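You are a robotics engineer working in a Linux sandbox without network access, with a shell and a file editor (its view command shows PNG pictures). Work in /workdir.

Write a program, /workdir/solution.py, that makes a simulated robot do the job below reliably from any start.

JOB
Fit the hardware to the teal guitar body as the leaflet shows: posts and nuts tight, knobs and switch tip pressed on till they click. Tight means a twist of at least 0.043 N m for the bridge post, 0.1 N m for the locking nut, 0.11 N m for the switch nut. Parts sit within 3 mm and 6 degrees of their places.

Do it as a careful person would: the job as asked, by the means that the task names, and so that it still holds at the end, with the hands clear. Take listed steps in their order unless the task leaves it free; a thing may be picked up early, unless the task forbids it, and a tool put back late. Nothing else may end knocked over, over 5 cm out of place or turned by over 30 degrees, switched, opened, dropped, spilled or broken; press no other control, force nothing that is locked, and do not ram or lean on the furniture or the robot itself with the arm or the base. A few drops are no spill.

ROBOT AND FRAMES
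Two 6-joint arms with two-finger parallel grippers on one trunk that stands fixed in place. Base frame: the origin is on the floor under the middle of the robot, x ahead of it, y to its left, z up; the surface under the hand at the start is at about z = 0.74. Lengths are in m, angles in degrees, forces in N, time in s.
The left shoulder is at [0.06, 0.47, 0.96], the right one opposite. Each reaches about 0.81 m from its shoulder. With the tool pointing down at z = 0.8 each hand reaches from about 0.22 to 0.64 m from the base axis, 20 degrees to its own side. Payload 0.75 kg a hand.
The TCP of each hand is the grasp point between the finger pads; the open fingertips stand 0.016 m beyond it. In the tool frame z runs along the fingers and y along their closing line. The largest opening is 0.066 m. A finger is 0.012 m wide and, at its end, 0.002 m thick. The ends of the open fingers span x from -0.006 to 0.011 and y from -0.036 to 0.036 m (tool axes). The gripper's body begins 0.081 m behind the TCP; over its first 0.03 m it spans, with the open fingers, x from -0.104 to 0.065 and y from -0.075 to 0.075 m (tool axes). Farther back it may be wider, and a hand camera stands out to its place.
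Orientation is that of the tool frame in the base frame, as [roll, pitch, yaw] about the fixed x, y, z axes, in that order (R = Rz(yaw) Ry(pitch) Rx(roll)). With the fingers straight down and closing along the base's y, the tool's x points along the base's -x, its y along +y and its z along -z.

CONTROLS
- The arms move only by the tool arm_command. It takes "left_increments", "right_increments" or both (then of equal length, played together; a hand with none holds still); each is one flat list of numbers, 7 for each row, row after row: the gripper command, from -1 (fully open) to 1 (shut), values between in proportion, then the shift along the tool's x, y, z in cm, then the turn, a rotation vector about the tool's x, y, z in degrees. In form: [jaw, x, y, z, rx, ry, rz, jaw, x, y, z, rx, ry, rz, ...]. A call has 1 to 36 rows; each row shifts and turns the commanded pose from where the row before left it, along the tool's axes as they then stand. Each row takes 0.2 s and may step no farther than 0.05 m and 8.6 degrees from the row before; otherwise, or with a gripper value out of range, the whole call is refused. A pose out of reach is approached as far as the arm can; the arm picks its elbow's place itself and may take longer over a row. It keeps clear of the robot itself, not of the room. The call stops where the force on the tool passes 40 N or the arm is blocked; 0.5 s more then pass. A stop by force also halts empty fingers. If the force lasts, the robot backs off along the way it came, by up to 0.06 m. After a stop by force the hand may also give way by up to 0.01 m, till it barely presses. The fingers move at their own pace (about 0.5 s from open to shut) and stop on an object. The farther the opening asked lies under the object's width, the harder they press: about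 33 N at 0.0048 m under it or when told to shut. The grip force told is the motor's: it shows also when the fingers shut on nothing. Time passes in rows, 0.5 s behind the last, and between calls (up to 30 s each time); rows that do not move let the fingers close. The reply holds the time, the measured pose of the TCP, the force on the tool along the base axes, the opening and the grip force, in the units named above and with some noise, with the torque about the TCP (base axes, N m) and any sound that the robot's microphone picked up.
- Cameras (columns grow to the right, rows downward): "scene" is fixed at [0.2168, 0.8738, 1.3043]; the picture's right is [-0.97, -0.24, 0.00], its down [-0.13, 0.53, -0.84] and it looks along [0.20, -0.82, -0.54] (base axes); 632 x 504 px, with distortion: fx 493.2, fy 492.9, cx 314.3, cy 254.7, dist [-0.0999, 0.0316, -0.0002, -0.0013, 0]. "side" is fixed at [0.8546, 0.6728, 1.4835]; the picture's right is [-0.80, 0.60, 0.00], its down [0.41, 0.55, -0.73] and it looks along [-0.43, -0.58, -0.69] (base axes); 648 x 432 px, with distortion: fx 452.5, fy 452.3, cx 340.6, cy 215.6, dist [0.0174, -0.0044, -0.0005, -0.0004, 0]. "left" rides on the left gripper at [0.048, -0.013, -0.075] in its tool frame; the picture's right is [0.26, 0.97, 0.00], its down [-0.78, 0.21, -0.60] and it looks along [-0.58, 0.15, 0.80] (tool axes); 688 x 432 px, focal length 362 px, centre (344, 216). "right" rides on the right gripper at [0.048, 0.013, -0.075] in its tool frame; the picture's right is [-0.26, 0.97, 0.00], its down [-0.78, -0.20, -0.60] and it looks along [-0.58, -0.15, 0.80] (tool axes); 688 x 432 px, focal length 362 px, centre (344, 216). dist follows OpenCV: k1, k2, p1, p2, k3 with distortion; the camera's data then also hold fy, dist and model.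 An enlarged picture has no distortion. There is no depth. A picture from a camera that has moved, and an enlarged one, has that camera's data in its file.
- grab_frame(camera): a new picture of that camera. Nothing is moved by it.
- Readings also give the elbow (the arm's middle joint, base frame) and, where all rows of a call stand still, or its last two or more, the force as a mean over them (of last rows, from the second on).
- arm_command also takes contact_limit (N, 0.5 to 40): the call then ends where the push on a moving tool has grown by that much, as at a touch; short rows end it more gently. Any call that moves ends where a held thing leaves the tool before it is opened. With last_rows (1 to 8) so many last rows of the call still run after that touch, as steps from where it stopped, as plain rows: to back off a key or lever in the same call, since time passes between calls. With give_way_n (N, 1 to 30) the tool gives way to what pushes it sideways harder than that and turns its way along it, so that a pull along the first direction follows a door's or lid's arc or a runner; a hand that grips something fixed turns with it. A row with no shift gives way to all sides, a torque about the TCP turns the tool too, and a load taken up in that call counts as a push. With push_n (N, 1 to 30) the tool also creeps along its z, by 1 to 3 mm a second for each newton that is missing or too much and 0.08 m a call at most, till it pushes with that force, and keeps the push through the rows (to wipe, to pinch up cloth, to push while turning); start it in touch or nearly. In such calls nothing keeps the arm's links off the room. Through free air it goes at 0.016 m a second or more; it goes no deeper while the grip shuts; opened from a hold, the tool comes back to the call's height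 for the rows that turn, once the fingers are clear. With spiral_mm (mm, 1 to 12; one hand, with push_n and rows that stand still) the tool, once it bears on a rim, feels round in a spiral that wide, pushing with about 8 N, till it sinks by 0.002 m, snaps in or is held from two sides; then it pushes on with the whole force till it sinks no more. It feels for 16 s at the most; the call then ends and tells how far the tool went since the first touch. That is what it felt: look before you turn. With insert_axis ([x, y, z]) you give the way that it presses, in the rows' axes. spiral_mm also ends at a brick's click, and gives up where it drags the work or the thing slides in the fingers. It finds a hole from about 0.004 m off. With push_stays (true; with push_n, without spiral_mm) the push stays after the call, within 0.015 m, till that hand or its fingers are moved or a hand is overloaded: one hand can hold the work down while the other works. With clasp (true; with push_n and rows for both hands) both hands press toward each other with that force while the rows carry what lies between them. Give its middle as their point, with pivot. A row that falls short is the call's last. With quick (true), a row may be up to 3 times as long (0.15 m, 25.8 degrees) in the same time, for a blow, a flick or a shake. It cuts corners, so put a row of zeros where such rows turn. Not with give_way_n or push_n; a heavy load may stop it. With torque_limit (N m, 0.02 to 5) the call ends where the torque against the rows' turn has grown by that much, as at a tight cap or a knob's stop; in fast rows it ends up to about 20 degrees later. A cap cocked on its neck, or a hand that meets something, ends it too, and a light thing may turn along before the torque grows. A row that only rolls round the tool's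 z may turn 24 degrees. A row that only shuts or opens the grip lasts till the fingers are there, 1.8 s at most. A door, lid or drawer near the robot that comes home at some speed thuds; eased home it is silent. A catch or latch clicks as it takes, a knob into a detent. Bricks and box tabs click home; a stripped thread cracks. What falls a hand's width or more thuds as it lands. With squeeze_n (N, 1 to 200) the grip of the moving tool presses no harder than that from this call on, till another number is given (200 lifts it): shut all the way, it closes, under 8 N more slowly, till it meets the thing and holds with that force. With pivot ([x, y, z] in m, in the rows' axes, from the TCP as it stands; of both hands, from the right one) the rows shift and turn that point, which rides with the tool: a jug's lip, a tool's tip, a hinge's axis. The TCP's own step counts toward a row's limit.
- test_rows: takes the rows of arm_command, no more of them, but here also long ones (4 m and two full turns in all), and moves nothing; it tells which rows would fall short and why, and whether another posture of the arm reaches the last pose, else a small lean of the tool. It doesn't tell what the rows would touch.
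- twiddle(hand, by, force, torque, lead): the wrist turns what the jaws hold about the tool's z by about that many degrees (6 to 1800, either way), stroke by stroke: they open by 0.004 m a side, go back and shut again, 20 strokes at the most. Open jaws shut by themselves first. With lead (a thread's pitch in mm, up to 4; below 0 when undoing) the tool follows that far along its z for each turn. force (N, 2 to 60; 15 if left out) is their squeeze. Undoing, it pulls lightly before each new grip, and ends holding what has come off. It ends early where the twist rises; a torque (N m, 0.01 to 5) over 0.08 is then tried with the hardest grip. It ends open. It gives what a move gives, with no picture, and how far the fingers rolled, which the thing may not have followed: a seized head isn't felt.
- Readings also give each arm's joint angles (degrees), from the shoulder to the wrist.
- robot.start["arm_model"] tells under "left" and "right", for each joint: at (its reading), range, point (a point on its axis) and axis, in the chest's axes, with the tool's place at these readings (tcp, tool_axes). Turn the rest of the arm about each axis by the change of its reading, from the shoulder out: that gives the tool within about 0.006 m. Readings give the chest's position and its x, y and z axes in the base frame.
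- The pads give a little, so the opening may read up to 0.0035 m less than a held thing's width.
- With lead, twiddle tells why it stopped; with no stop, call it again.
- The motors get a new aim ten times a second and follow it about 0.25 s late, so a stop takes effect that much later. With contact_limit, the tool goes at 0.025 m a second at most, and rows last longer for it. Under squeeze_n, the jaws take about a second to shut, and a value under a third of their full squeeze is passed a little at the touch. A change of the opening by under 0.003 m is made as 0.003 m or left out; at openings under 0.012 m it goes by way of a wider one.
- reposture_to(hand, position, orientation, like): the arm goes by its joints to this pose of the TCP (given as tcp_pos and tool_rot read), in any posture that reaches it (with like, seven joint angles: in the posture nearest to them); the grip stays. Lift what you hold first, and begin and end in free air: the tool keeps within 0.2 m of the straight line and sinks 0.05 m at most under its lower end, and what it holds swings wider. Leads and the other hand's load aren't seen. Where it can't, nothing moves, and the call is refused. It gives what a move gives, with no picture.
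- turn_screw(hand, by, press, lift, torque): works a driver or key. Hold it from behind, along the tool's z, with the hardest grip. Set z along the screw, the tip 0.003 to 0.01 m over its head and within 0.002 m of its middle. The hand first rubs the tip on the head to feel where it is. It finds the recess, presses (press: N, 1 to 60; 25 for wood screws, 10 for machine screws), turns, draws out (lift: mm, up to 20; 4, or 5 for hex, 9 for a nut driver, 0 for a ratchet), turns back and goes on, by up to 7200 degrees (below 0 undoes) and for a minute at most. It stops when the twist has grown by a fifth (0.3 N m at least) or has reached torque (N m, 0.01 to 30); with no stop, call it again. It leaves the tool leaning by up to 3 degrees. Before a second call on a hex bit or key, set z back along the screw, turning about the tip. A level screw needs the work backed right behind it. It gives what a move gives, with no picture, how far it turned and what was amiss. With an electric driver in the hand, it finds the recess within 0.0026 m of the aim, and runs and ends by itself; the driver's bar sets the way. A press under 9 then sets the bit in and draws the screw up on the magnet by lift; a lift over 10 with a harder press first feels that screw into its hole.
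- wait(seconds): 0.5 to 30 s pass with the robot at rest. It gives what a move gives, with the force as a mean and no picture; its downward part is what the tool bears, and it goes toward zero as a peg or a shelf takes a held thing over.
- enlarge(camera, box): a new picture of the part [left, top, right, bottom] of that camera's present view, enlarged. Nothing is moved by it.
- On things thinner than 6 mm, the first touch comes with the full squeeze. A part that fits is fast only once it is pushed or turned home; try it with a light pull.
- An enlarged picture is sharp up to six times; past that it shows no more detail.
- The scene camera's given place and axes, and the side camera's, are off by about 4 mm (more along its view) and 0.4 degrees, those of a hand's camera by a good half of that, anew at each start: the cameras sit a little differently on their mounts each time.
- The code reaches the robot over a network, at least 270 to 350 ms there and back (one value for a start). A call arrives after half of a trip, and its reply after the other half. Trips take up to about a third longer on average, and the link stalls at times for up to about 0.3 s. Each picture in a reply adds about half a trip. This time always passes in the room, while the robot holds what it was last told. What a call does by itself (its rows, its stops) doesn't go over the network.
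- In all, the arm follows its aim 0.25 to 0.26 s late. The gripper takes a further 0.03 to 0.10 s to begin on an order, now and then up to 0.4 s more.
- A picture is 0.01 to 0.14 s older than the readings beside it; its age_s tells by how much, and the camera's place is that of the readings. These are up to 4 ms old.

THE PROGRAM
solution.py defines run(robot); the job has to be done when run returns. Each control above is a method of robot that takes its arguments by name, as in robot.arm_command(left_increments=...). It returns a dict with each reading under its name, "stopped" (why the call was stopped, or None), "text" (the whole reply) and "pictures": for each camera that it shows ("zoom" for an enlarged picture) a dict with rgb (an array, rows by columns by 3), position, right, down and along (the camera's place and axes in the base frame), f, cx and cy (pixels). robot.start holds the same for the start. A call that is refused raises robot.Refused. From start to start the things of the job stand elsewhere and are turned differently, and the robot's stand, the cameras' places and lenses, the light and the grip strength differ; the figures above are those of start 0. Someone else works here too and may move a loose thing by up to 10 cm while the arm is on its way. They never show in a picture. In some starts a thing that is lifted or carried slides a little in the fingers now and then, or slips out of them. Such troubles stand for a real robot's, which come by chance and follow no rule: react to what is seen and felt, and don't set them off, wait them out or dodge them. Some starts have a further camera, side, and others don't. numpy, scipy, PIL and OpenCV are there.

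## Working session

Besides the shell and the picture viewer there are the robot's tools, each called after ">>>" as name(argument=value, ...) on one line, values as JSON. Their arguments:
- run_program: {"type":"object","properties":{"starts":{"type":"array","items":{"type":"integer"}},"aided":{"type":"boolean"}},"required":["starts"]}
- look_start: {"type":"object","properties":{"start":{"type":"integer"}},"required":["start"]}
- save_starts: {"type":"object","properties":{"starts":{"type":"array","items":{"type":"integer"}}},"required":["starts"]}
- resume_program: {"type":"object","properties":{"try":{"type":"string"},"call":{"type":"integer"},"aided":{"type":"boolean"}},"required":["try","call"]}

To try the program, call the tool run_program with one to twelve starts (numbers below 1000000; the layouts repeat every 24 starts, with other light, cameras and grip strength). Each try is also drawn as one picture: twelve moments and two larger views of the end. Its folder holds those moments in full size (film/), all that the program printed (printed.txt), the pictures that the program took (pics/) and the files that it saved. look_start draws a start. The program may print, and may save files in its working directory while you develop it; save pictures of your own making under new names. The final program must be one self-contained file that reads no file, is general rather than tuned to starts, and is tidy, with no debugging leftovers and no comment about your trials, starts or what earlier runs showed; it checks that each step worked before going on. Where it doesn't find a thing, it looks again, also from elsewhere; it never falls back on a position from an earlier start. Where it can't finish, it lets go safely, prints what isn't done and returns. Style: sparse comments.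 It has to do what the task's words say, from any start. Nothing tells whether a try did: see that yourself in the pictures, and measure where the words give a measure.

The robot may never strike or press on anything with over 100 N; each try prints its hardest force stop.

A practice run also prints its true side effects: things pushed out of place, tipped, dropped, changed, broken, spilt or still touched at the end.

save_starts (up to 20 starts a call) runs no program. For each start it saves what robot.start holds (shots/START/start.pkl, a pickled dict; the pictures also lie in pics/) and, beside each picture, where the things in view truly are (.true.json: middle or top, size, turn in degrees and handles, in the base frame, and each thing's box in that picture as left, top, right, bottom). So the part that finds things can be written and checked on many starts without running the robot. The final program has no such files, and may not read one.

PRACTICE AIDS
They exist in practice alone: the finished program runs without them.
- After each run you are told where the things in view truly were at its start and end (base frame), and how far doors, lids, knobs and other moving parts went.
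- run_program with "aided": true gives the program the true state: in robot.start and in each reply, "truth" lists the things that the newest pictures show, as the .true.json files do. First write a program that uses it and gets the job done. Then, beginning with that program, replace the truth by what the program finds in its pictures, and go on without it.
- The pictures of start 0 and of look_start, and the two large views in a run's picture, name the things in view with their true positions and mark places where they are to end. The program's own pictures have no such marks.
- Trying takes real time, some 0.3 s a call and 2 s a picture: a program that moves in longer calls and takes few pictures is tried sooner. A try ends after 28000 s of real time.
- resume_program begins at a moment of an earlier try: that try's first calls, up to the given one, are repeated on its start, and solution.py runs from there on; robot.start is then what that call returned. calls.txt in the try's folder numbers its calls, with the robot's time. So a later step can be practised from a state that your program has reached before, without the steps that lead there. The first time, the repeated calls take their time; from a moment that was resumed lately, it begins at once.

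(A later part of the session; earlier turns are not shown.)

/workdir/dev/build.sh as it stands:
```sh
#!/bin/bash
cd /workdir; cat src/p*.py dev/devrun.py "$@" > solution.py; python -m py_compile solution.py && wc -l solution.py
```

```bash
cd /workdir; cat dev/mk.py; cat dev/x3.py; cat dev/res.sh
```

```text
# usage: mk.py LIMIT driver.py 7:POSTS,POSTS 16:KNOBS ...
import sys,pickle,base64,os,subprocess,numpy as np
T={};S={}
for a in sys.argv[3:]:
    n,t=a.split(':')[:2]; n=int(n); st=pickle.load(open('/workdir/shots/%d/start.pkl'%n,'rb'))
    T[tuple(np.round(st['pictures']['scene']['position'],3).tolist())]=(n,t.split(','))
    f=a.split(':')[2] if a.count(':')>1 else '/workdir/states/%d.bin'%n
    if os.path.exists(f): S[n]=base64.b64encode(open(f,'rb').read()).decode()
open('/tmp/tasks.py','w').write('\nLIMIT=%s\nTASKS=%r\nSTATES=%r\n'%(sys.argv[1],T,S))
subprocess.run(['/workdir/dev/build.sh','dev/state.py',*sys.argv[2].split(','),'/tmp/tasks.py'])

def fingerprint(start):
    return tuple(np.round(start['pictures']['scene']['position'], 3).tolist())
def shape_name(s):
    if isinstance(s, Above): return (shape_name(s.shape), s.z / MM)
    return next((k for k, v in globals().items() if v is s), None)
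TAG = ['']
def brief(r):
    if isinstance(r, Kind): return r.name
    if isinstance(r, Pose): return 'P%s tilt %.1f yaw %.1f' % (np.round(r.p / MM, 1), angle_between(r.axis, UP), bearing(r.R[:, 0]))
    if isinstance(r, Place): return 'Place(%s)' % brief(r.pose)
    if isinstance(r, Arm): return r.side
    if isinstance(r, (tuple, list)): return '(' + ', '.join(brief(x) for x in r) + ')'
    if isinstance(r, np.ndarray) and r.ndim: return str(np.round(r / MM, 2))
    if isinstance(r, (float, np.floating)): return '%.4g' % r
    return str(r)
def trace(name, extra=None):
    f = globals()[name]
    def g(*a, **k):
        TAG.append(name); t = NOW[0]
        try:
            r = f(*a, **k)
            say('  ' * (len(TAG) - 2) + name, '%.0fs' % (NOW[0] - t), '' if r is None else brief(r), extra(*a) if extra else '')
            return r
        except Trouble as e:
            say('  ' * (len(TAG) - 2) + name, 'TROUBLE', e); raise
        finally: TAG.pop()
    globals()[name] = g
def instrument():
    look, fit0, nudge = Arm.look, fit, Arm.nudge
    def look2(self, *a, **k):
        p = look(self, *a, **k)
        if TAG[-1] != 'take_bearings': p.idx = len(SHOTS); keep(TAG[-1], p, fits=[])
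        return p
    Arm.look = look2
    def fit2(pictures, shape, *a, **k):
        r = fit0(pictures, shape, *a, **k)
        if len(pictures) == 1 and hasattr(pictures[0], 'idx'):
            SHOTS[pictures[0].idx]['fits'].append((shape_name(shape), r[0].p, r[0].R, r[1], r[2], a[0].p, a[0].R))
        return r
    globals()['fit'] = fit2
    def nudge2(self, point, shift, *a, **k):
        p = self.tool() @ point; r = nudge(self, point, shift, *a, **k)
        say('          nudge', shift / MM, 'got', (self.tool() @ point - p) / MM, 'strain', self.strain() / MM, 'F', self.force); return r
    Arm.nudge = nudge2
    rev = revolve
    def revolve2(arm, tool, axis, angles, rise=0., push=0.):
        rev(arm, tool, axis, angles, rise, push)
        if rise <= 0: say('          revolve %.0f..%.0f' % (angles[0], angles[-1]), 'lag', deg(arm.aim - arm.q), 'tq %.3f' % arm.torque[2], arm.force, 'open %.1f sq %.0f' % (arm.opening / MM, arm.squeeze), 'at', (arm.tool() @ PAD - axis) / MM)
    globals()['revolve'] = revolve2
    bear0 = bear
    def bear2(arm, point, R, force):
        p = arm.tool() @ point; bear0(arm, point, R, force)
        say('          bear %.1f' % force, 'got', (arm.tool() @ point - p) / MM, 'z %.1f' % ((arm.tool() @ point)[2] / MM), 'turn', deg(rotvec(arm.tool().R @ R.T)), 'F', arm.force, 'lead', deg(arm.aim - arm.q))
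    globals()['bear'] = bear2
    hand = lambda arm: 'q%s open %.1f sq %.0f' % (np.round(deg(arm.q)), arm.opening / MM, arm.squeeze)
    trace('spot', lambda arm, part, *a: 's%d was %s' % (len(SHOTS) - 1, brief(part.pose)))
    trace('check_load', lambda arm: 's%d grip %s axis %s %s' % (len(SHOTS) - 1, (arm.held.grip.p - PAD) / MM, arm.held.grip.axis, hand(arm)))
    trace('aim_by', lambda *a: 's%d' % (len(SHOTS) - 1))
    trace('home', lambda arm, point, goal, *a: 'miss %s' % ((goal - arm.tool() @ point) / MM))
    trace('set_yaw', lambda arm, pose, *a: 'miss %s turn %s' % ((pose.p - arm.tool().p) / MM, deg(rotvec(pose.R @ arm.tool().R.T))))
    trace('travel', lambda arm, *a: arm.side + ' ' + hand(arm))
    trace('plan_take', lambda w, part, *a: part.kind.name)
    ass = assign
    def assign2(world, found):
        before = [p for p in world.parts if p.pose is None]; ass(world, found)
        say('      assign', len(found), 'top', [(k.name, round(m)) for m, p, k in sorted(found, key=lambda f: -f[0])[:2]], '->', [(p.kind.name, brief(Pose(p.middle(), p.pose.R))) for p in before if p.pose is not None])
    globals()['assign'] = assign2
    trace('follow_body', lambda w, arm: brief(w.body))
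    for n in 'take_bearings touch_down settle plan_place stir lift_off lay_down inspect hunt sink put press start_thread pick set_down fit_part recover search examine best_stroke screw let_go'.split(): trace(n)
class Done(Exception): pass
GROUPS = [(POSTS, BRIDGES), (SPACERS, TAILPIECES, NUTS), (PICKUPS, RINGS), (WASHERS, SWITCH_NUTS, TIPS)]
DEADLINE, DROP = [1e9], [0]
def name_of(kind): return [k for k, v in globals().items() if v is kind][0]
def dropping(rng):
    play0, set_down0 = Arm.play, set_down
    def play(self, path, **o):
        if not (DROP[0] == 2 and self.held): return play0(self, path, **o)
        DROP[0] = 0; rows = self.rows(path); n = int(np.clip(len(rows) * rng.uniform(0.45, 0.9), 3, 36)); rows = rows[:n]
        for r in rows[-2:]: r[0] = float(1 - 2 * min(self.opening + 0.02, WIDE) / WIDE)
        self.bot.call('arm_command', **{self.side + '_increments': np.ravel(rows).tolist()}); self.reset(); self.grip(0.)
        say('DROPPED', self.held.kind.name, brief(self.tool() @ self.held.grip)); return dict(stopped='dropped')
    def set_down2(world, arm, place, is_seat, rng):
        if not is_seat: return set_down0(world, arm, place, is_seat, rng)
        if not DROP[0]: raise Done
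        part = arm.held; cost = rate_place(arm, world.obstacles(), part.kind, place, part.hold())[:, 0]
        goal = stances(part.kind, place.pose)[cost.argmin()] @ part.grip.inv + UP * (place.clear + 0.025) + heading(rng.uniform(0, 360)) * 0.03
        DROP[0] = 2; travel(arm, arm.reach(goal), world.obstacles())
    Arm.play = play; globals()['set_down'] = set_down2
def drop_loop(world, rng):
    dropping(rng); steps = list({kind: i for i, (kind, _) in reversed(list(enumerate(seats(world))))}.items())
    steps += [s for s in steps if s[0] in (TAILPIECES, BRIDGES)]
    for i in rng.permutation(len(steps)):
        kind, step = steps[i]
        for trial in range(2):
            t = NOW[0]; DEADLINE[0] = t + 480; DROP[0] = 1; say('=====', name_of(kind), 'drop')
            try: fit_part(world, step, rng); say('RESULT', name_of(kind), 'fitted?', round(NOW[0] - t)); break
            except Done: say('RESULT', name_of(kind), 'ok', round(NOW[0] - t))
            except (Trouble, TimeoutError) as e: say('RESULT', name_of(kind), 'FAILED', round(NOW[0] - t), e); break
            finally: open('state_%d.bin' % NOW[1], 'wb').write(save_state(world)); dump()
            if NOW[0] > LIMIT - 300: break
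        DEADLINE[0] = 1e9; DROP[0] = 0
        for arm in world.bot.arms:
            if arm.held:
                try: part = arm.held; lay_down(world, arm); part.fitted = True
                except Trouble: recover(world)
        for part in world.parts:
            if part.kind is kind and part.pose is None and part.last is not None: part.pose = part.last
            if part.kind is kind: part.fitted = False; part.moved = 0
        if NOW[0] > LIMIT - 300: break
def main(robot):
    bot = Bot(robot); key = fingerprint(robot.start); n, tasks = TASKS.get(key, (-1, ['ALL']))
    instrument()
    if n in STATES:
        world = load_state(bot, base64.b64decode(STATES[n]))
        if 'resume' in tasks:
            for arm, jaw, aim, bias in zip(bot.arms, *[world.saved[k] for k in ('jaw', 'aim', 'bias')]): arm.jaw, arm.aim, arm.bias = jaw, aim, bias
        else:
            for arm in bot.arms: arm.reset(); arm.move([PARK])
    else:
        TAG.append('survey'); world = survey(bot); TAG.pop(); open('state.bin', 'wb').write(save_state(world))
        for p in world.parts: say(p.kind.name, None if p.pose is None else (p.middle() / MM, round(angle_between(p.pose.axis, UP))))
    rng = np.random.default_rng(0); call0 = Bot.call
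    def limited(self, name, **kw):
        if NOW[0] > min(LIMIT, DEADLINE[0]) and name in ('enlarge', 'grab_frame'): raise TimeoutError
        return call0(self, name, **kw)
    Bot.call = limited; skip = []
    if 'DROPS' in tasks: drop_loop(world, np.random.default_rng(n + LIMIT))
    for step in range(20):
        try: kind, seat = next(itertools.islice(seats(world), step, None))
        except Exception: break
        name = name_of(kind)
        if (tasks.count(name) or 'ALL' in tasks) and kind not in skip and NOW[0] < LIMIT:
            if name in tasks: tasks.remove(name)
            say('=====', name); t = NOW[0]; DEADLINE[0] = t + 1300
            try: fit_part(world, step, rng); say('RESULT', name, 'ok', round(NOW[0] - t))
            except (Trouble, TimeoutError) as e:
                say('RESULT', name, 'FAILED', round(NOW[0] - t), e); DEADLINE[0] = 1e9; withdraw(world)
                skip += [kind] + [k for g in GROUPS if kind in g for k in g[g.index(kind):]]
            open('state_%d.bin' % NOW[1], 'wb').write(save_state(world)); dump()
    withdraw(world)
    import resource; r = resource.getrusage(resource.RUSAGE_SELF); say('USAGE', r.ru_maxrss // 1024, 'MB', round(r.ru_utime + r.ru_stime), 's')
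#!/bin/bash
for d in /workdir/runs/$1_start*; do echo "== ${d##*start}: $(grep RESULT $d/out.txt | sed -E 's/.*RESULT //' | awk '{printf "%s:%s%s ", substr($1,1,3), ($2=="ok"?"":"FAIL"), $3}') $(grep -h USAGE $d/out.txt | sed 's/.*USAGE//')"; done
```

```bash
cd /workdir; python dev/mk.py 8000 dev/x3.py; rm -rf /tmp/src_034; cp -r src /tmp/src_034; wc -l solution.py; tail -5 solution.py | cut -c1-200; nohup bash -c 'for i in $(seq 1 330); do echo "$(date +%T) $(free -m | awk "/Mem/{print \$3, \$7}") $(ps -eo rss --sort=-rss | sed -n 2,16p | tr -s " \n" " ")"; sleep 20; done' > /tmp/rss034.txt 2>&1 &
```

```text
2748 solution.py
2748 solution.py
    import resource; r = resource.getrusage(resource.RUSAGE_SELF); say('USAGE', r.ru_maxrss // 1024, 'MB', round(r.ru_utime + r.ru_stime), 's')

LIMIT=8000
TASKS={}
STATES={}
```

>>> run_program(starts=[148,151,153,154,157,159,160,161,162,163,165,167], aided=true)

```text
start 148: the program ran to its end; ended at 3242 s after 1695 calls; force stops 0; side effects: none; picture: runs/034_start148/film.png
truly, at the start (base frame, m): covered pickup middle [0.298, -0.294, 0.753], turned -83.0 degrees; pickup ring middle [0.328, -0.524, 0.744], turned -75.0 degrees; brass spacer middle [0.253, 0.182, 0.744], turned 52.0 degrees; covered pickup middle [0.417, -0.303, 0.753], turned -85.0 degrees; pickup ring middle [0.322, -0.392, 0.744], turned 153.0 degrees; brass spacer middle [0.264, 0.365, 0.744], turned -129.0 degrees; bridge middle [0.517, -0.491, 0.746], turned 122.0 degrees; tailpiece middle [0.421, -0.532, 0.747], turned -164.0 degrees; switch washer middle [0.435, 0.264, 0.759], turned -90.0 degrees; finger guard middle [0.55, -0.348, 0.755], turned -99.0 degrees; bridge post middle [0.356, 0.214, 0.748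], turned 178.0 degrees; locking nut middle [0.499, 0.22, 0.746], turned 21.0 degrees; bridge post middle [0.566, 0.214, 0.748], turned 179.0 degrees; locking nut middle [0.512, 0.379, 0.756], turned 26.0 degrees; control knob middle [0.689, 0.341, 0.747], turned -45.0 degrees; control knob middle [0.339, 0.299, 0.757], turned 77.0 degrees
truly, at the end (base frame, m): covered pickup middle [0.44, -0.117, 0.791], turned -90.0 degrees; pickup ring middle [0.439, -0.02, 0.794], turned 90.0 degrees; brass spacer middle [0.481, 0.072, 0.794], turned -166.0 degrees; covered pickup middle [0.439, -0.02, 0.791], turned -90.0 degrees; pickup ring middle [0.439, -0.118, 0.794], turned 90.0 degrees; brass spacer middle [0.399, 0.07, 0.794], turned -102.0 degrees; bridge middle [0.44, 0.027, 0.803], turned -90.0 degrees; tailpiece middle [0.44, 0.071, 0.805], turned -90.0 degrees; switch washer middle [0.516, -0.182, 0.791], turned 156.0 degrees; finger guard middle [0.365, -0.083, 0.799], turned -90.0 degrees; bridge post middle [0.403, 0.027, 0.796], turned -135.0 degrees; locking nut middle [0.481, 0.071, 0.815], turned -137.0 degrees; bridge post middle [0.477, 0.027, 0.796], turned 120.0 degrees; locking nut middle [0.399, 0.071, 0.815], turned 99.0 degrees; control knob middle [0.342, 0.015, 0.799], turned -83.0 degrees; control knob middle [0.365, 0.153, 0.799], turned 67.0 degrees
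the spacer is not where it was; trying again
the locking nut did not catch; trying again
the hand did not get there; trying again
the pickup ring has shifted in the fingers; trying again

start 151: the program ran to its end; ended at 3391 s after 1759 calls; force stops 0; side effects: none; picture: runs/034_start151/film.png
truly, at the start (base frame, m): covered pickup middle [0.359, -0.239, 0.753], turned -64.0 degrees; pickup ring middle [0.527, -0.258, 0.744], turned -78.0 degrees; brass spacer middle [0.362, 0.337, 0.754], turned -36.0 degrees; covered pickup middle [0.347, -0.334, 0.753], turned 87.0 degrees; pickup ring middle [0.552, -0.362, 0.744], turned -178.0 degrees; brass spacer middle [0.654, 0.324, 0.744], turned 127.0 degrees; bridge middle [0.395, -0.412, 0.746], turned 68.0 degrees; tailpiece middle [0.49, -0.413, 0.747], turned -168.0 degrees; switch washer middle [0.485, 0.314, 0.759], turned -90.0 degrees; finger guard middle [0.644, -0.365, 0.755], turned -73.0 degrees; bridge post middle [0.572, 0.382, 0.758], turned 141.0 degrees; locking nut middle [0.571, 0.445, 0.756], turned -114.0 degrees; bridge post middle [0.383, 0.381, 0.758], turned -132.0 degrees; locking nut middle [0.748, 0.252, 0.746], turned -85.0 degrees; control knob middle [0.689, 0.398, 0.747], turned 17.0 degrees; control knob middle [0.311, 0.324, 0.747], turned -94.0 degrees
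truly, at the end (base frame, m): covered pickup middle [0.49, -0.068, 0.791], turned 91.0 degrees; pickup ring middle [0.491, -0.068, 0.794], turned -89.0 degrees; brass spacer middle [0.448, 0.121, 0.794], turned -46.0 degrees; covered pickup middle [0.489, 0.031, 0.791], turned -90.0 degrees; pickup ring middle [0.49, 0.032, 0.794], turned -90.0 degrees; bridge middle [0.489, 0.077, 0.803], turned -90.0 degrees; tailpiece middle [0.489, 0.121, 0.805], turned 90.0 degrees; switch washer middle [0.566, -0.131, 0.791], turned 108.0 degrees; finger guard middle [0.415, -0.034, 0.799], turned -89.0 degrees; bridge post middle [0.526, 0.077, 0.796], turned 165.0 degrees; locking nut middle [0.53, 0.121, 0.815], turned 51.0 degrees; bridge post middle [0.452, 0.076, 0.796], turned 166.0 degrees; locking nut middle [0.448, 0.12, 0.815], turned 9.0 degrees; control knob middle [0.379, 0.164, 0.799], turned -61.0 degrees; control knob middle [0.371, 0.113, 0.799], turned -98.0 degrees; control knob middle [0.391, 0.065, 0.799], turned -8.0 degrees
the bridge post is not where it was; trying again
the arm was stopped on its way; trying again
the pickup has shifted in the fingers; trying again

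start 153: the program ran to its end; ended at 2880 s after 1547 calls; force stops 0; side effects: none; picture: runs/034_start153/film.png
truly, at the start (base frame, m): covered pickup middle [0.612, -0.172, 0.753], turned 96.0 degrees; pickup ring middle [0.439, -0.198, 0.744], turned -127.0 degrees; brass spacer middle [0.503, 0.518, 0.744], turned -112.0 degrees; covered pickup middle [0.452, -0.339, 0.753], turned 86.0 degrees; pickup ring middle [0.417, -0.421, 0.744], turned 63.0 degrees; brass spacer middle [0.669, 0.252, 0.744], turned -105.0 degrees; bridge middle [0.497, -0.279, 0.746], turned 97.0 degrees; tailpiece middle [0.735, -0.247, 0.747], turned 127.0 degrees; switch washer middle [0.485, 0.364, 0.759], turned -90.0 degrees; finger guard middle [0.618, -0.302, 0.755], turned -72.0 degrees; bridge post middle [0.491, 0.435, 0.758], turned -71.0 degrees; locking nut middle [0.307, 0.27, 0.746], turned -88.0 degrees; bridge post middle [0.688, 0.408, 0.748], turned -92.0 degrees; locking nut middle [0.575, 0.356, 0.756], turned 119.0 degrees; control knob middle [0.302, 0.46, 0.747], turned -150.0 degrees; control knob middle [0.359, 0.449, 0.757], turned 12.0 degrees
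truly, at the end (base frame, m): covered pickup middle [0.49, -0.019, 0.791], turned 90.0 degrees; pickup ring middle [0.49, 0.079, 0.794], turned 90.0 degrees; brass spacer middle [0.448, 0.169, 0.794], turned 122.0 degrees; covered pickup middle [0.489, 0.08, 0.791], turned -90.0 degrees; pickup ring middle [0.489, -0.019, 0.794], turned 91.0 degrees; brass spacer middle [0.531, 0.17, 0.794], turned -146.0 degrees; bridge middle [0.489, 0.125, 0.803], turned -90.0 degrees; tailpiece middle [0.49, 0.169, 0.805], turned 90.0 degrees; switch washer middle [0.567, -0.083, 0.791], turned -67.0 degrees; finger guard middle [0.415, 0.016, 0.799], turned -90.0 degrees; bridge post middle [0.453, 0.125, 0.796], turned -107.0 degrees; locking nut middle [0.449, 0.169, 0.815], turned 80.0 degrees; bridge post middle [0.527, 0.125, 0.796], turned -120.0 degrees; locking nut middle [0.531, 0.169, 0.815], turned -74.0 degrees; control knob middle [0.392, 0.114, 0.799], turned 159.0 degrees; control knob middle [0.38, 0.213, 0.799], turned -24.0 degrees

start 154: the program ran to its end; ended at 3173 s after 1714 calls; force stops 0; side effects: none; picture: runs/034_start154/film.png
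truly, at the start (base frame, m): covered pickup middle [0.406, -0.242, 0.753], turned -21.0 degrees; pickup ring middle [0.512, -0.256, 0.744], turned -98.0 degrees; brass spacer middle [0.314, 0.458, 0.744], turned 121.0 degrees; covered pickup middle [0.423, -0.453, 0.753], turned 164.0 degrees; pickup ring middle [0.488, -0.358, 0.744], turned -105.0 degrees; brass spacer middle [0.574, 0.294, 0.754], turned -116.0 degrees; bridge middle [0.602, -0.441, 0.746], turned -146.0 degrees; tailpiece middle [0.343, -0.41, 0.747], turned 2.0 degrees; switch washer middle [0.485, 0.314, 0.759], turned -90.0 degrees; finger guard middle [0.692, -0.332, 0.755], turned -102.0 degrees; bridge post middle [0.512, 0.4, 0.758], turned -128.0 degrees; locking nut middle [0.486, 0.445, 0.756], turned -30.0 degrees; bridge post middle [0.434, 0.34, 0.758], turned -13.0 degrees; locking nut middle [0.728, 0.301, 0.746], turned 16.0 degrees; control knob middle [0.375, 0.271, 0.747], turned 14.0 degrees; control knob middle [0.58, 0.388, 0.757], turned 27.0 degrees
truly, at the end (base frame, m): covered pickup middle [0.488, -0.068, 0.791], turned -90.0 degrees; pickup ring middle [0.488, -0.067, 0.794], turned -90.0 degrees; brass spacer middle [0.531, 0.121, 0.794], turned -30.0 degrees; covered pickup middle [0.49, 0.031, 0.791], turned -90.0 degrees; pickup ring middle [0.49, 0.031, 0.794], turned 90.0 degrees; brass spacer middle [0.45, 0.12, 0.794], turned -113.0 degrees; bridge middle [0.49, 0.076, 0.803], turned 89.0 degrees; tailpiece middle [0.491, 0.12, 0.805], turned 90.0 degrees; switch washer middle [0.565, -0.133, 0.791], turned -113.0 degrees; finger guard middle [0.414, -0.032, 0.799], turned -90.0 degrees; bridge post middle [0.527, 0.076, 0.796], turned -46.0 degrees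; locking nut middle [0.531, 0.12, 0.815], turned 159.0 degrees; bridge post middle [0.453, 0.077, 0.796], turned 73.0 degrees; locking nut middle [0.449, 0.121, 0.815], turned -135.0 degrees; control knob middle [0.372, 0.114, 0.799], turned 56.0 degrees; control knob middle [0.416, 0.203, 0.799], turned -11.0 degrees

start 157: the program ran to its end; ended at 2914 s after 1586 calls; force stops 0; side effects: none; picture: runs/034_start157/film.png
truly, at the start (base frame, m): covered pickup middle [0.479, -0.231, 0.753], turned 83.0 degrees; pickup ring middle [0.623, -0.415, 0.744], turned 31.0 degrees; brass spacer middle [0.67, 0.403, 0.744], turned 130.0 degrees; covered pickup middle [0.382, -0.363, 0.753], turned -111.0 degrees; pickup ring middle [0.494, -0.375, 0.744], turned 12.0 degrees; brass spacer middle [0.711, 0.295, 0.744], turned -15.0 degrees; bridge middle [0.366, -0.279, 0.746], turned 120.0 degrees; tailpiece middle [0.381, -0.476, 0.747], turned 130.0 degrees; switch washer middle [0.485, 0.314, 0.759], turned -90.0 degrees; finger guard middle [0.618, -0.275, 0.755], turned -90.0 degrees; bridge post middle [0.584, 0.43, 0.758], turned -33.0 degrees; locking nut middle [0.398, 0.265, 0.746], turned 91.0 degrees; bridge post middle [0.514, 0.409, 0.758], turned -110.0 degrees; locking nut middle [0.717, 0.446, 0.746], turned 101.0 degrees; control knob middle [0.592, 0.383, 0.757], turned 33.0 degrees; control knob middle [0.58, 0.269, 0.747], turned -164.0 degrees
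truly, at the end (base frame, m): covered pickup middle [0.488, -0.068, 0.791], turned 90.0 degrees; pickup ring middle [0.488, 0.029, 0.794], turned 90.0 degrees; brass spacer middle [0.449, 0.12, 0.794], turned 86.0 degrees; covered pickup middle [0.488, 0.03, 0.791], turned 90.0 degrees; pickup ring middle [0.488, -0.068, 0.794], turned -90.0 degrees; brass spacer middle [0.531, 0.119, 0.794], turned 6.0 degrees; bridge middle [0.489, 0.076, 0.803], turned -90.0 degrees; tailpiece middle [0.489, 0.12, 0.805], turned 89.0 degrees; switch washer middle [0.564, -0.134, 0.791], turned -90.0 degrees; finger guard middle [0.413, -0.034, 0.799], turned -90.0 degrees; bridge post middle [0.526, 0.076, 0.796], turned -107.0 degrees; locking nut middle [0.53, 0.12, 0.815], turned 178.0 degrees; bridge post middle [0.452, 0.076, 0.796], turned 122.0 degrees; locking nut middle [0.448, 0.12, 0.815], turned -127.0 degrees; control knob middle [0.416, 0.202, 0.799], turned 10.0 degrees; control knob middle [0.391, 0.065, 0.799], turned -130.0 degrees
the pickup ring has shifted in the fingers; trying again

start 159: the program ran to its end; ended at 3761 s after 1991 calls; force stops 0; side effects: none; picture: runs/034_start159/film.png
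truly, at the start (base frame, m): covered pickup middle [0.392, -0.339, 0.753], turned 78.0 degrees; pickup ring middle [0.506, -0.341, 0.744], turned -91.0 degrees; brass spacer middle [0.524, 0.329, 0.754], turned -3.0 degrees; covered pickup middle [0.402, -0.431, 0.753], turned -4.0 degrees; pickup ring middle [0.499, -0.415, 0.744], turned -88.0 degrees; brass spacer middle [0.312, 0.05, 0.744], turned -78.0 degrees; bridge middle [0.402, -0.57, 0.746], turned 155.0 degrees; tailpiece middle [0.72, -0.375, 0.747], turned 68.0 degrees; switch washer middle [0.485, 0.214, 0.759], turned -90.0 degrees; finger guard middle [0.598, -0.424, 0.755], turned -96.0 degrees; bridge post middle [0.325, 0.287, 0.748], turned 21.0 degrees; locking nut middle [0.593, 0.285, 0.756], turned 74.0 degrees; bridge post middle [0.295, 0.11, 0.748], turned -90.0 degrees; locking nut middle [0.694, 0.141, 0.746], turned -138.0 degrees; control knob middle [0.37, 0.35, 0.757], turned 0.0 degrees; control knob middle [0.428, 0.242, 0.757], turned 114.0 degrees
truly, at the end (base frame, m): covered pickup middle [0.49, -0.168, 0.791], turned 91.0 degrees; pickup ring middle [0.49, -0.07, 0.794], turned -90.0 degrees; brass spacer middle [0.448, 0.02, 0.794], turned -2.0 degrees; covered pickup middle [0.489, -0.07, 0.791], turned -90.0 degrees; pickup ring middle [0.49, -0.168, 0.794], turned -89.0 degrees; brass spacer middle [0.53, 0.021, 0.794], turned -117.0 degrees; bridge middle [0.489, -0.024, 0.803], turned -89.0 degrees; tailpiece middle [0.489, 0.02, 0.805], turned 91.0 degrees; switch washer middle [0.568, -0.233, 0.791], turned 89.0 degrees; finger guard middle [0.466, -0.284, 0.759], turned -1.0 degrees; bridge post middle [0.452, -0.024, 0.796], turned -61.0 degrees; locking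 nut middle [0.53, 0.02, 0.815], turned -171.0 degrees; bridge post middle [0.526, -0.024, 0.796], turned -91.0 degrees; locking nut middle [0.448, 0.02, 0.815], turned -17.0 degrees; control knob middle [0.414, 0.102, 0.799], turned -10.0 degrees; control knob middle [0.371, 0.012, 0.799], turned 105.0 degrees
the tailpiece is not where it was; trying again
the hand was stopped; trying again
the hand did not get there; trying again
the place does not show where it should be; trying again
the arm was stopped on its way; trying again
the fingers missed the switch washer; trying again
the hand was stopped; trying again
the place does not show where it should be; trying again

start 160: the program ran to its end; ended at 3191 s after 1649 calls; force stops 0; side effects: none; picture: runs/034_start160/film.png
truly, at the start (base frame, m): covered pickup middle [0.525, -0.398, 0.753], turned 22.0 degrees; pickup ring middle [0.493, -0.282, 0.744], turned 117.0 degrees; brass spacer middle [0.344, 0.393, 0.754], turned 101.0 degrees; covered pickup middle [0.403, -0.242, 0.753], turned -170.0 degrees; pickup ring middle [0.334, -0.276, 0.744], turned -174.0 degrees; brass spacer middle [0.382, 0.325, 0.754], turned 14.0 degrees; bridge middle [0.695, -0.33, 0.746], turned -159.0 degrees; tailpiece middle [0.351, -0.44, 0.747], turned -162.0 degrees; switch washer middle [0.485, 0.314, 0.759], turned -90.0 degrees; finger guard middle [0.61, -0.303, 0.755], turned -85.0 degrees; bridge post middle [0.614, 0.439, 0.758], turned -48.0 degrees; locking nut middle [0.325, 0.43, 0.746], turned -177.0 degrees; bridge post middle [0.674, 0.351, 0.748], turned -13.0 degrees; locking nut middle [0.325, 0.303, 0.746], turned -106.0 degrees; control knob middle [0.432, 0.394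, 0.757], turned -13.0 degrees; control knob middle [0.588, 0.309, 0.757], turned -30.0 degrees
truly, at the end (base frame, m): covered pickup middle [0.49, -0.068, 0.791], turned 90.0 degrees; pickup ring middle [0.49, -0.068, 0.794], turned 89.0 degrees; brass spacer middle [0.531, 0.12, 0.794], turned -32.0 degrees; covered pickup middle [0.49, 0.029, 0.791], turned 90.0 degrees; pickup ring middle [0.489, 0.029, 0.794], turned -90.0 degrees; brass spacer middle [0.449, 0.12, 0.794], turned -45.0 degrees; bridge middle [0.49, 0.076, 0.803], turned 90.0 degrees; tailpiece middle [0.491, 0.12, 0.805], turned -90.0 degrees; switch washer middle [0.567, -0.133, 0.791], turned 106.0 degrees; finger guard middle [0.415, -0.034, 0.799], turned -90.0 degrees; bridge post middle [0.453, 0.076, 0.796], turned 174.0 degrees; locking nut middle [0.449, 0.12, 0.815], turned -55.0 degrees; bridge post middle [0.527, 0.076, 0.796], turned 104.0 degrees; locking nut middle [0.531, 0.12, 0.815], turned -8.0 degrees; control knob middle [0.416, 0.202, 0.799], turned -28.0 degrees; control knob middle [0.38, 0.164, 0.799], turned -67.0 degrees
the bridge post has shifted in the fingers; trying again

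start 161: the program did not end by itself; ended at 1955 s after 1015 calls; force stops 0; side effects: gh pickup is still touched; picture: runs/034_start161/film.png
truly, at the start (base frame, m): covered pickup middle [0.386, -0.428, 0.753], turned -52.0 degrees; pickup ring middle [0.539, -0.191, 0.744], turned -114.0 degrees; brass spacer middle [0.513, 0.323, 0.744], turned -150.0 degrees; covered pickup middle [0.513, -0.382, 0.753], turned 94.0 degrees; pickup ring middle [0.485, -0.271, 0.744], turned -90.0 degrees; brass spacer middle [0.529, 0.462, 0.754], turned -40.0 degrees; bridge middle [0.337, -0.274, 0.746], turned -25.0 degrees; tailpiece middle [0.713, -0.323, 0.747], turned -15.0 degrees; switch washer middle [0.485, 0.364, 0.759], turned -90.0 degrees; finger guard middle [0.625, -0.318, 0.755], turned -101.0 degrees; bridge post middle [0.661, 0.319, 0.748], turned -175.0 degrees; locking nut middle [0.495, 0.447, 0.756], turned -88.0 degrees; bridge post middle [0.305, 0.209, 0.748], turned 53.0 degrees; locking nut middle [0.441, 0.366, 0.756], turned -175.0 degrees; control knob middle [0.588, 0.352, 0.757], turned 160.0 degrees; control knob middle [0.498, 0.5, 0.757], turned 17.0 degrees
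truly, at the end (base frame, m): covered pickup middle [0.465, -0.079, 0.812], turned 90.0 degrees; pickup ring middle [0.539, -0.191, 0.744], turned -114.0 degrees; brass spacer middle [0.529, 0.172, 0.794], turned -93.0 degrees; covered pickup middle [0.489, 0.081, 0.791], turned 90.0 degrees; pickup ring middle [0.485, -0.271, 0.744], turned -90.0 degrees; brass spacer middle [0.447, 0.171, 0.794], turned -81.0 degrees; bridge middle [0.489, 0.127, 0.803], turned 90.0 degrees; tailpiece middle [0.488, 0.171, 0.805], turned 90.0 degrees; switch washer middle [0.485, 0.364, 0.759], turned -90.0 degrees; finger guard middle [0.625, -0.318, 0.755], turned -101.0 degrees; bridge post middle [0.452, 0.127, 0.796], turned -75.0 degrees; locking nut middle [0.529, 0.171, 0.815], turned 85.0 degrees; bridge post middle [0.526, 0.127, 0.796], turned -60.0 degrees; locking nut middle [0.447, 0.171, 0.815], turned -6.0 degrees; control knob middle [0.588, 0.352, 0.757], turned 160.0 degrees; control knob middle [0.498, 0.5, 0.757], turned 17.0 degrees
the bridge post did not catch; trying again

start 162: the program ran to its end; ended at 3106 s after 1645 calls; force stops 0; side effects: none; picture: runs/034_start162/film.png
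truly, at the start (base frame, m): covered pickup middle [0.429, -0.407, 0.753], turned -52.0 degrees; pickup ring middle [0.62, -0.554, 0.744], turned 64.0 degrees; brass spacer middle [0.348, 0.25, 0.754], turned 2.0 degrees; covered pickup middle [0.433, -0.512, 0.753], turned -34.0 degrees; pickup ring middle [0.545, -0.371, 0.744], turned -163.0 degrees; brass spacer middle [0.507, 0.354, 0.754], turned -22.0 degrees; bridge middle [0.336, -0.485, 0.746], turned -96.0 degrees; tailpiece middle [0.33, -0.564, 0.747], turned -176.0 degrees; switch washer middle [0.485, 0.214, 0.759], turned -90.0 degrees; finger guard middle [0.71, -0.403, 0.755], turned -84.0 degrees; bridge post middle [0.527, 0.276, 0.758], turned 3.0 degrees; locking nut middle [0.577, 0.249, 0.756], turned 66.0 degrees; bridge post middle [0.464, 0.391, 0.747], turned -140.0 degrees; locking nut middle [0.66, 0.187, 0.746], turned -62.0 degrees; control knob middle [0.341, 0.215, 0.757], turned -157.0 degrees; control knob middle [0.428, 0.288, 0.757], turned -57.0 degrees
truly, at the end (base frame, m): covered pickup middle [0.488, -0.168, 0.791], turned -90.0 degrees; pickup ring middle [0.488, -0.167, 0.794], turned 90.0 degrees; brass spacer middle [0.45, 0.021, 0.794], turned 60.0 degrees; covered pickup middle [0.49, -0.069, 0.791], turned -90.0 degrees; pickup ring middle [0.49, -0.069, 0.794], turned -90.0 degrees; brass spacer middle [0.531, 0.02, 0.794], turned 5.0 degrees; bridge middle [0.49, -0.023, 0.803], turned 90.0 degrees; tailpiece middle [0.491, 0.021, 0.805], turned -91.0 degrees; switch washer middle [0.564, -0.233, 0.791], turned -61.0 degrees; finger guard middle [0.414, -0.132, 0.799], turned -90.0 degrees; bridge post middle [0.453, -0.023, 0.796], turned -16.0 degrees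; locking nut middle [0.532, 0.02, 0.815], turned -165.0 degrees; bridge post middle [0.527, -0.024, 0.796], turned 104.0 degrees; locking nut middle [0.45, 0.021, 0.815], turned 26.0 degrees; control knob middle [0.373, 0.015, 0.799], turned -170.0 degrees; control knob middle [0.418, 0.103, 0.799], turned -73.0 degrees
the hand did not get there; trying again

start 163: the program ran to its end; ended at 3405 s after 1773 calls; force stops 0; side effects: none; picture: runs/034_start163/film.png
truly, at the start (base frame, m): covered pickup middle [0.371, -0.243, 0.753], turned 82.0 degrees; pickup ring middle [0.494, -0.292, 0.744], turned 28.0 degrees; brass spacer middle [0.445, 0.421, 0.754], turned 52.0 degrees; covered pickup middle [0.341, -0.317, 0.753], turned -82.0 degrees; pickup ring middle [0.726, -0.307, 0.744], turned -162.0 degrees; brass spacer middle [0.314, 0.094, 0.744], turned 55.0 degrees; bridge middle [0.36, -0.455, 0.746], turned 173.0 degrees; tailpiece middle [0.468, -0.463, 0.747], turned 98.0 degrees; switch washer middle [0.485, 0.314, 0.759], turned -90.0 degrees; finger guard middle [0.626, -0.27, 0.755], turned -93.0 degrees; bridge post middle [0.311, 0.278, 0.748], turned -72.0 degrees; locking nut middle [0.57, 0.488, 0.748], turned -17.0 degrees; bridge post middle [0.527, 0.262, 0.748], turned 84.0 degrees; locking nut middle [0.497, 0.43, 0.756], turned -45.0 degrees; control knob middle [0.3, 0.35, 0.747], turned -106.0 degrees; control knob middle [0.299, 0.437, 0.747], turned 100.0 degrees
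truly, at the end (base frame, m): covered pickup middle [0.488, 0.028, 0.791], turned -91.0 degrees; pickup ring middle [0.487, 0.028, 0.794], turned -91.0 degrees; brass spacer middle [0.53, 0.118, 0.794], turned -35.0 degrees; covered pickup middle [0.486, -0.069, 0.791], turned 89.0 degrees; pickup ring middle [0.487, -0.069, 0.794], turned -91.0 degrees; bridge middle [0.489, 0.074, 0.803], turned 89.0 degrees; tailpiece middle [0.49, 0.119, 0.805], turned -91.0 degrees; switch washer middle [0.562, -0.136, 0.791], turned -114.0 degrees; finger guard middle [0.412, -0.034, 0.799], turned -91.0 degrees; bridge post middle [0.526, 0.074, 0.796], turned -179.0 degrees; locking nut middle [0.449, 0.119, 0.815], turned 155.0 degrees; bridge post middle [0.452, 0.075, 0.796], turned -74.0 degrees; locking nut middle [0.531, 0.118, 0.815], turned 113.0 degrees; control knob middle [0.372, 0.114, 0.799], turned -129.0 degrees; control knob middle [0.381, 0.164, 0.799], turned 61.0 degrees; control knob middle [0.391, 0.065, 0.799], turned -165.0 degrees
the hand was stopped; trying again
the place does not show where it should be; trying again
the place does not show where it should be; trying again

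start 165: the program ran to its end; ended at 3153 s after 1694 calls; force stops 0; side effects: none; picture: runs/034_start165/film.png
truly, at the start (base frame, m): covered pickup middle [0.565, -0.57, 0.753], turned -164.0 degrees; pickup ring middle [0.423, -0.345, 0.744], turned -100.0 degrees; brass spacer middle [0.523, 0.166, 0.744], turned 7.0 degrees; covered pickup middle [0.318, -0.507, 0.753], turned -78.0 degrees; pickup ring middle [0.361, -0.433, 0.744], turned -100.0 degrees; brass spacer middle [0.396, 0.257, 0.754], turned 35.0 degrees; bridge middle [0.294, -0.336, 0.746], turned 104.0 degrees; tailpiece middle [0.697, -0.386, 0.747], turned -98.0 degrees; switch washer middle [0.435, 0.214, 0.759], turned -90.0 degrees; finger guard middle [0.537, -0.368, 0.755], turned -83.0 degrees; bridge post middle [0.284, 0.364, 0.748], turned -8.0 degrees; locking nut middle [0.7, 0.257, 0.746], turned -146.0 degrees; bridge post middle [0.461, 0.346, 0.758], turned -113.0 degrees; locking nut middle [0.268, 0.237, 0.746], turned 44.0 degrees; control knob middle [0.581, 0.36, 0.753], turned -28.0 degrees; control knob middle [0.267, 0.278, 0.747], turned 10.0 degrees
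truly, at the end (base frame, m): covered pickup middle [0.438, -0.07, 0.791], turned -91.0 degrees; pickup ring middle [0.436, -0.168, 0.794], turned -91.0 degrees; brass spacer middle [0.48, 0.019, 0.794], turned 27.0 degrees; covered pickup middle [0.436, -0.169, 0.791], turned -91.0 degrees; pickup ring middle [0.438, -0.07, 0.794], turned -91.0 degrees; brass spacer middle [0.399, 0.02, 0.794], turned -37.0 degrees; bridge middle [0.438, -0.024, 0.803], turned -91.0 degrees; tailpiece middle [0.44, 0.019, 0.805], turned -91.0 degrees; switch washer middle [0.512, -0.235, 0.791], turned -121.0 degrees; finger guard middle [0.362, -0.133, 0.799], turned -91.0 degrees; bridge post middle [0.475, -0.025, 0.796], turned -91.0 degrees; locking nut middle [0.398, 0.02, 0.815], turned 50.0 degrees; bridge post middle [0.401, -0.024, 0.796], turned 149.0 degrees; locking nut middle [0.48, 0.019, 0.815], turned -93.0 degrees; control knob middle [0.321, 0.014, 0.799], turned -129.0 degrees; control knob middle [0.34, -0.034, 0.799], turned -122.0 degrees
the hand did not get there; trying again
the switch washer has shifted in the fingers; trying again
the hand was stopped; trying again

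start 167: the program ran to its end; ended at 2996 s after 1548 calls; force stops 0; side effects: none; picture: runs/034_start167/film.png
truly, at the start (base frame, m): covered pickup middle [0.369, -0.235, 0.753], turned -91.0 degrees; pickup ring middle [0.471, -0.206, 0.744], turned -103.0 degrees; brass spacer middle [0.561, 0.483, 0.754], turned -177.0 degrees; covered pickup middle [0.38, -0.387, 0.753], turned 7.0 degrees; pickup ring middle [0.463, -0.3, 0.744], turned 92.0 degrees; brass spacer middle [0.597, 0.446, 0.754], turned -147.0 degrees; bridge middle [0.347, -0.305, 0.746], turned 61.0 degrees; tailpiece middle [0.531, -0.378, 0.747], turned 92.0 degrees; switch washer middle [0.485, 0.364, 0.759], turned -90.0 degrees; finger guard middle [0.643, -0.296, 0.755], turned -90.0 degrees; bridge post middle [0.314, 0.348, 0.748], turned 176.0 degrees; locking nut middle [0.729, 0.222, 0.746], turned -5.0 degrees; bridge post middle [0.322, 0.446, 0.747], turned -174.0 degrees; locking nut middle [0.307, 0.394, 0.746], turned 160.0 degrees; control knob middle [0.363, 0.513, 0.753], turned -127.0 degrees; control knob middle [0.402, 0.324, 0.752], turned -44.0 degrees
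truly, at the end (base frame, m): covered pickup middle [0.489, 0.082, 0.791], turned -90.0 degrees; pickup ring middle [0.491, -0.017, 0.794], turned 91.0 degrees; brass spacer middle [0.448, 0.171, 0.794], turned 143.0 degrees; covered pickup middle [0.491, -0.017, 0.791], turned 91.0 degrees; pickup ring middle [0.489, 0.082, 0.794], turned -90.0 degrees; brass spacer middle [0.529, 0.172, 0.794], turned -177.0 degrees; bridge middle [0.489, 0.127, 0.803], turned -90.0 degrees; tailpiece middle [0.488, 0.171, 0.805], turned -90.0 degrees; switch washer middle [0.566, -0.081, 0.791], turned -60.0 degrees; finger guard middle [0.415, 0.017, 0.799], turned -90.0 degrees; bridge post middle [0.526, 0.127, 0.796], turned -165.0 degrees; locking nut middle [0.448, 0.171, 0.815], turned -94.0 degrees; bridge post middle [0.452, 0.127, 0.796], turned -165.0 degrees; locking nut middle [0.53, 0.171, 0.815], turned 11.0 degrees; control knob middle [0.391, 0.115, 0.799], turned 99.0 degrees; control knob middle [0.371, 0.163, 0.799], turned 39.0 degrees
```

```bash
cd /workdir; cat dev/lg.sh; grep -n "TROUBLE\|=====\|RESULT" runs/034_start159/out.txt | cut -c1-170 | sed -n 1,200p | grep -A14 -B1 "GUARD"
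```

```text
#!/bin/bash
# lg.sh RUN from to  (call numbers)
awk -v a=$2 -v b=$3 '{n=substr($1,2)+0} n>=a && n<=b' /workdir/runs/$1/out.txt | grep -v "${4:-stops so far: [0-9]*$\|nudge\|revolve\|travel\|let_go\| sink\| put \| pick \|set_down\|set_yaw}" | sed 's/ turn \[[^]]*\] F/ F/; s/ lead \[.*//; s/  */ /g; s/tilt /t/g; s/yaw /y/g' | cut -c1-200
1204:[1405 2618s] RESULT RINGS ok 44
1205:[1405 2618s] ===== GUARDS
1238:[1433 2661s] RESULT GUARDS ok 43
1239:[1433 2661s] ===== WASHERS
1283:[1476 2749s]       aim_by TROUBLE the place does not show where it should be
1284:[1476 2749s]     put TROUBLE the place does not show where it should be
1285:[1476 2749s]   set_down TROUBLE the place does not show where it should be
1289:[1480 2759s]         travel TROUBLE the arm was stopped on its way
1290:[1480 2759s]       aim_by TROUBLE the arm was stopped on its way
1291:[1480 2759s]     put TROUBLE the arm was stopped on its way
1292:[1480 2759s]   set_down TROUBLE the arm was stopped on its way
1319:[1517 2860s]   pick TROUBLE the fingers missed the switch washer
1349:[1548 2920s]       home TROUBLE the hand was stopped
1350:[1548 2920s]     put TROUBLE the hand was stopped
1351:[1548 2920s]   set_down TROUBLE the hand was stopped
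1414:[1618 3081s] RESULT WASHERS ok 420
1415:[1618 3081s] ===== SWITCH_NUTS
```

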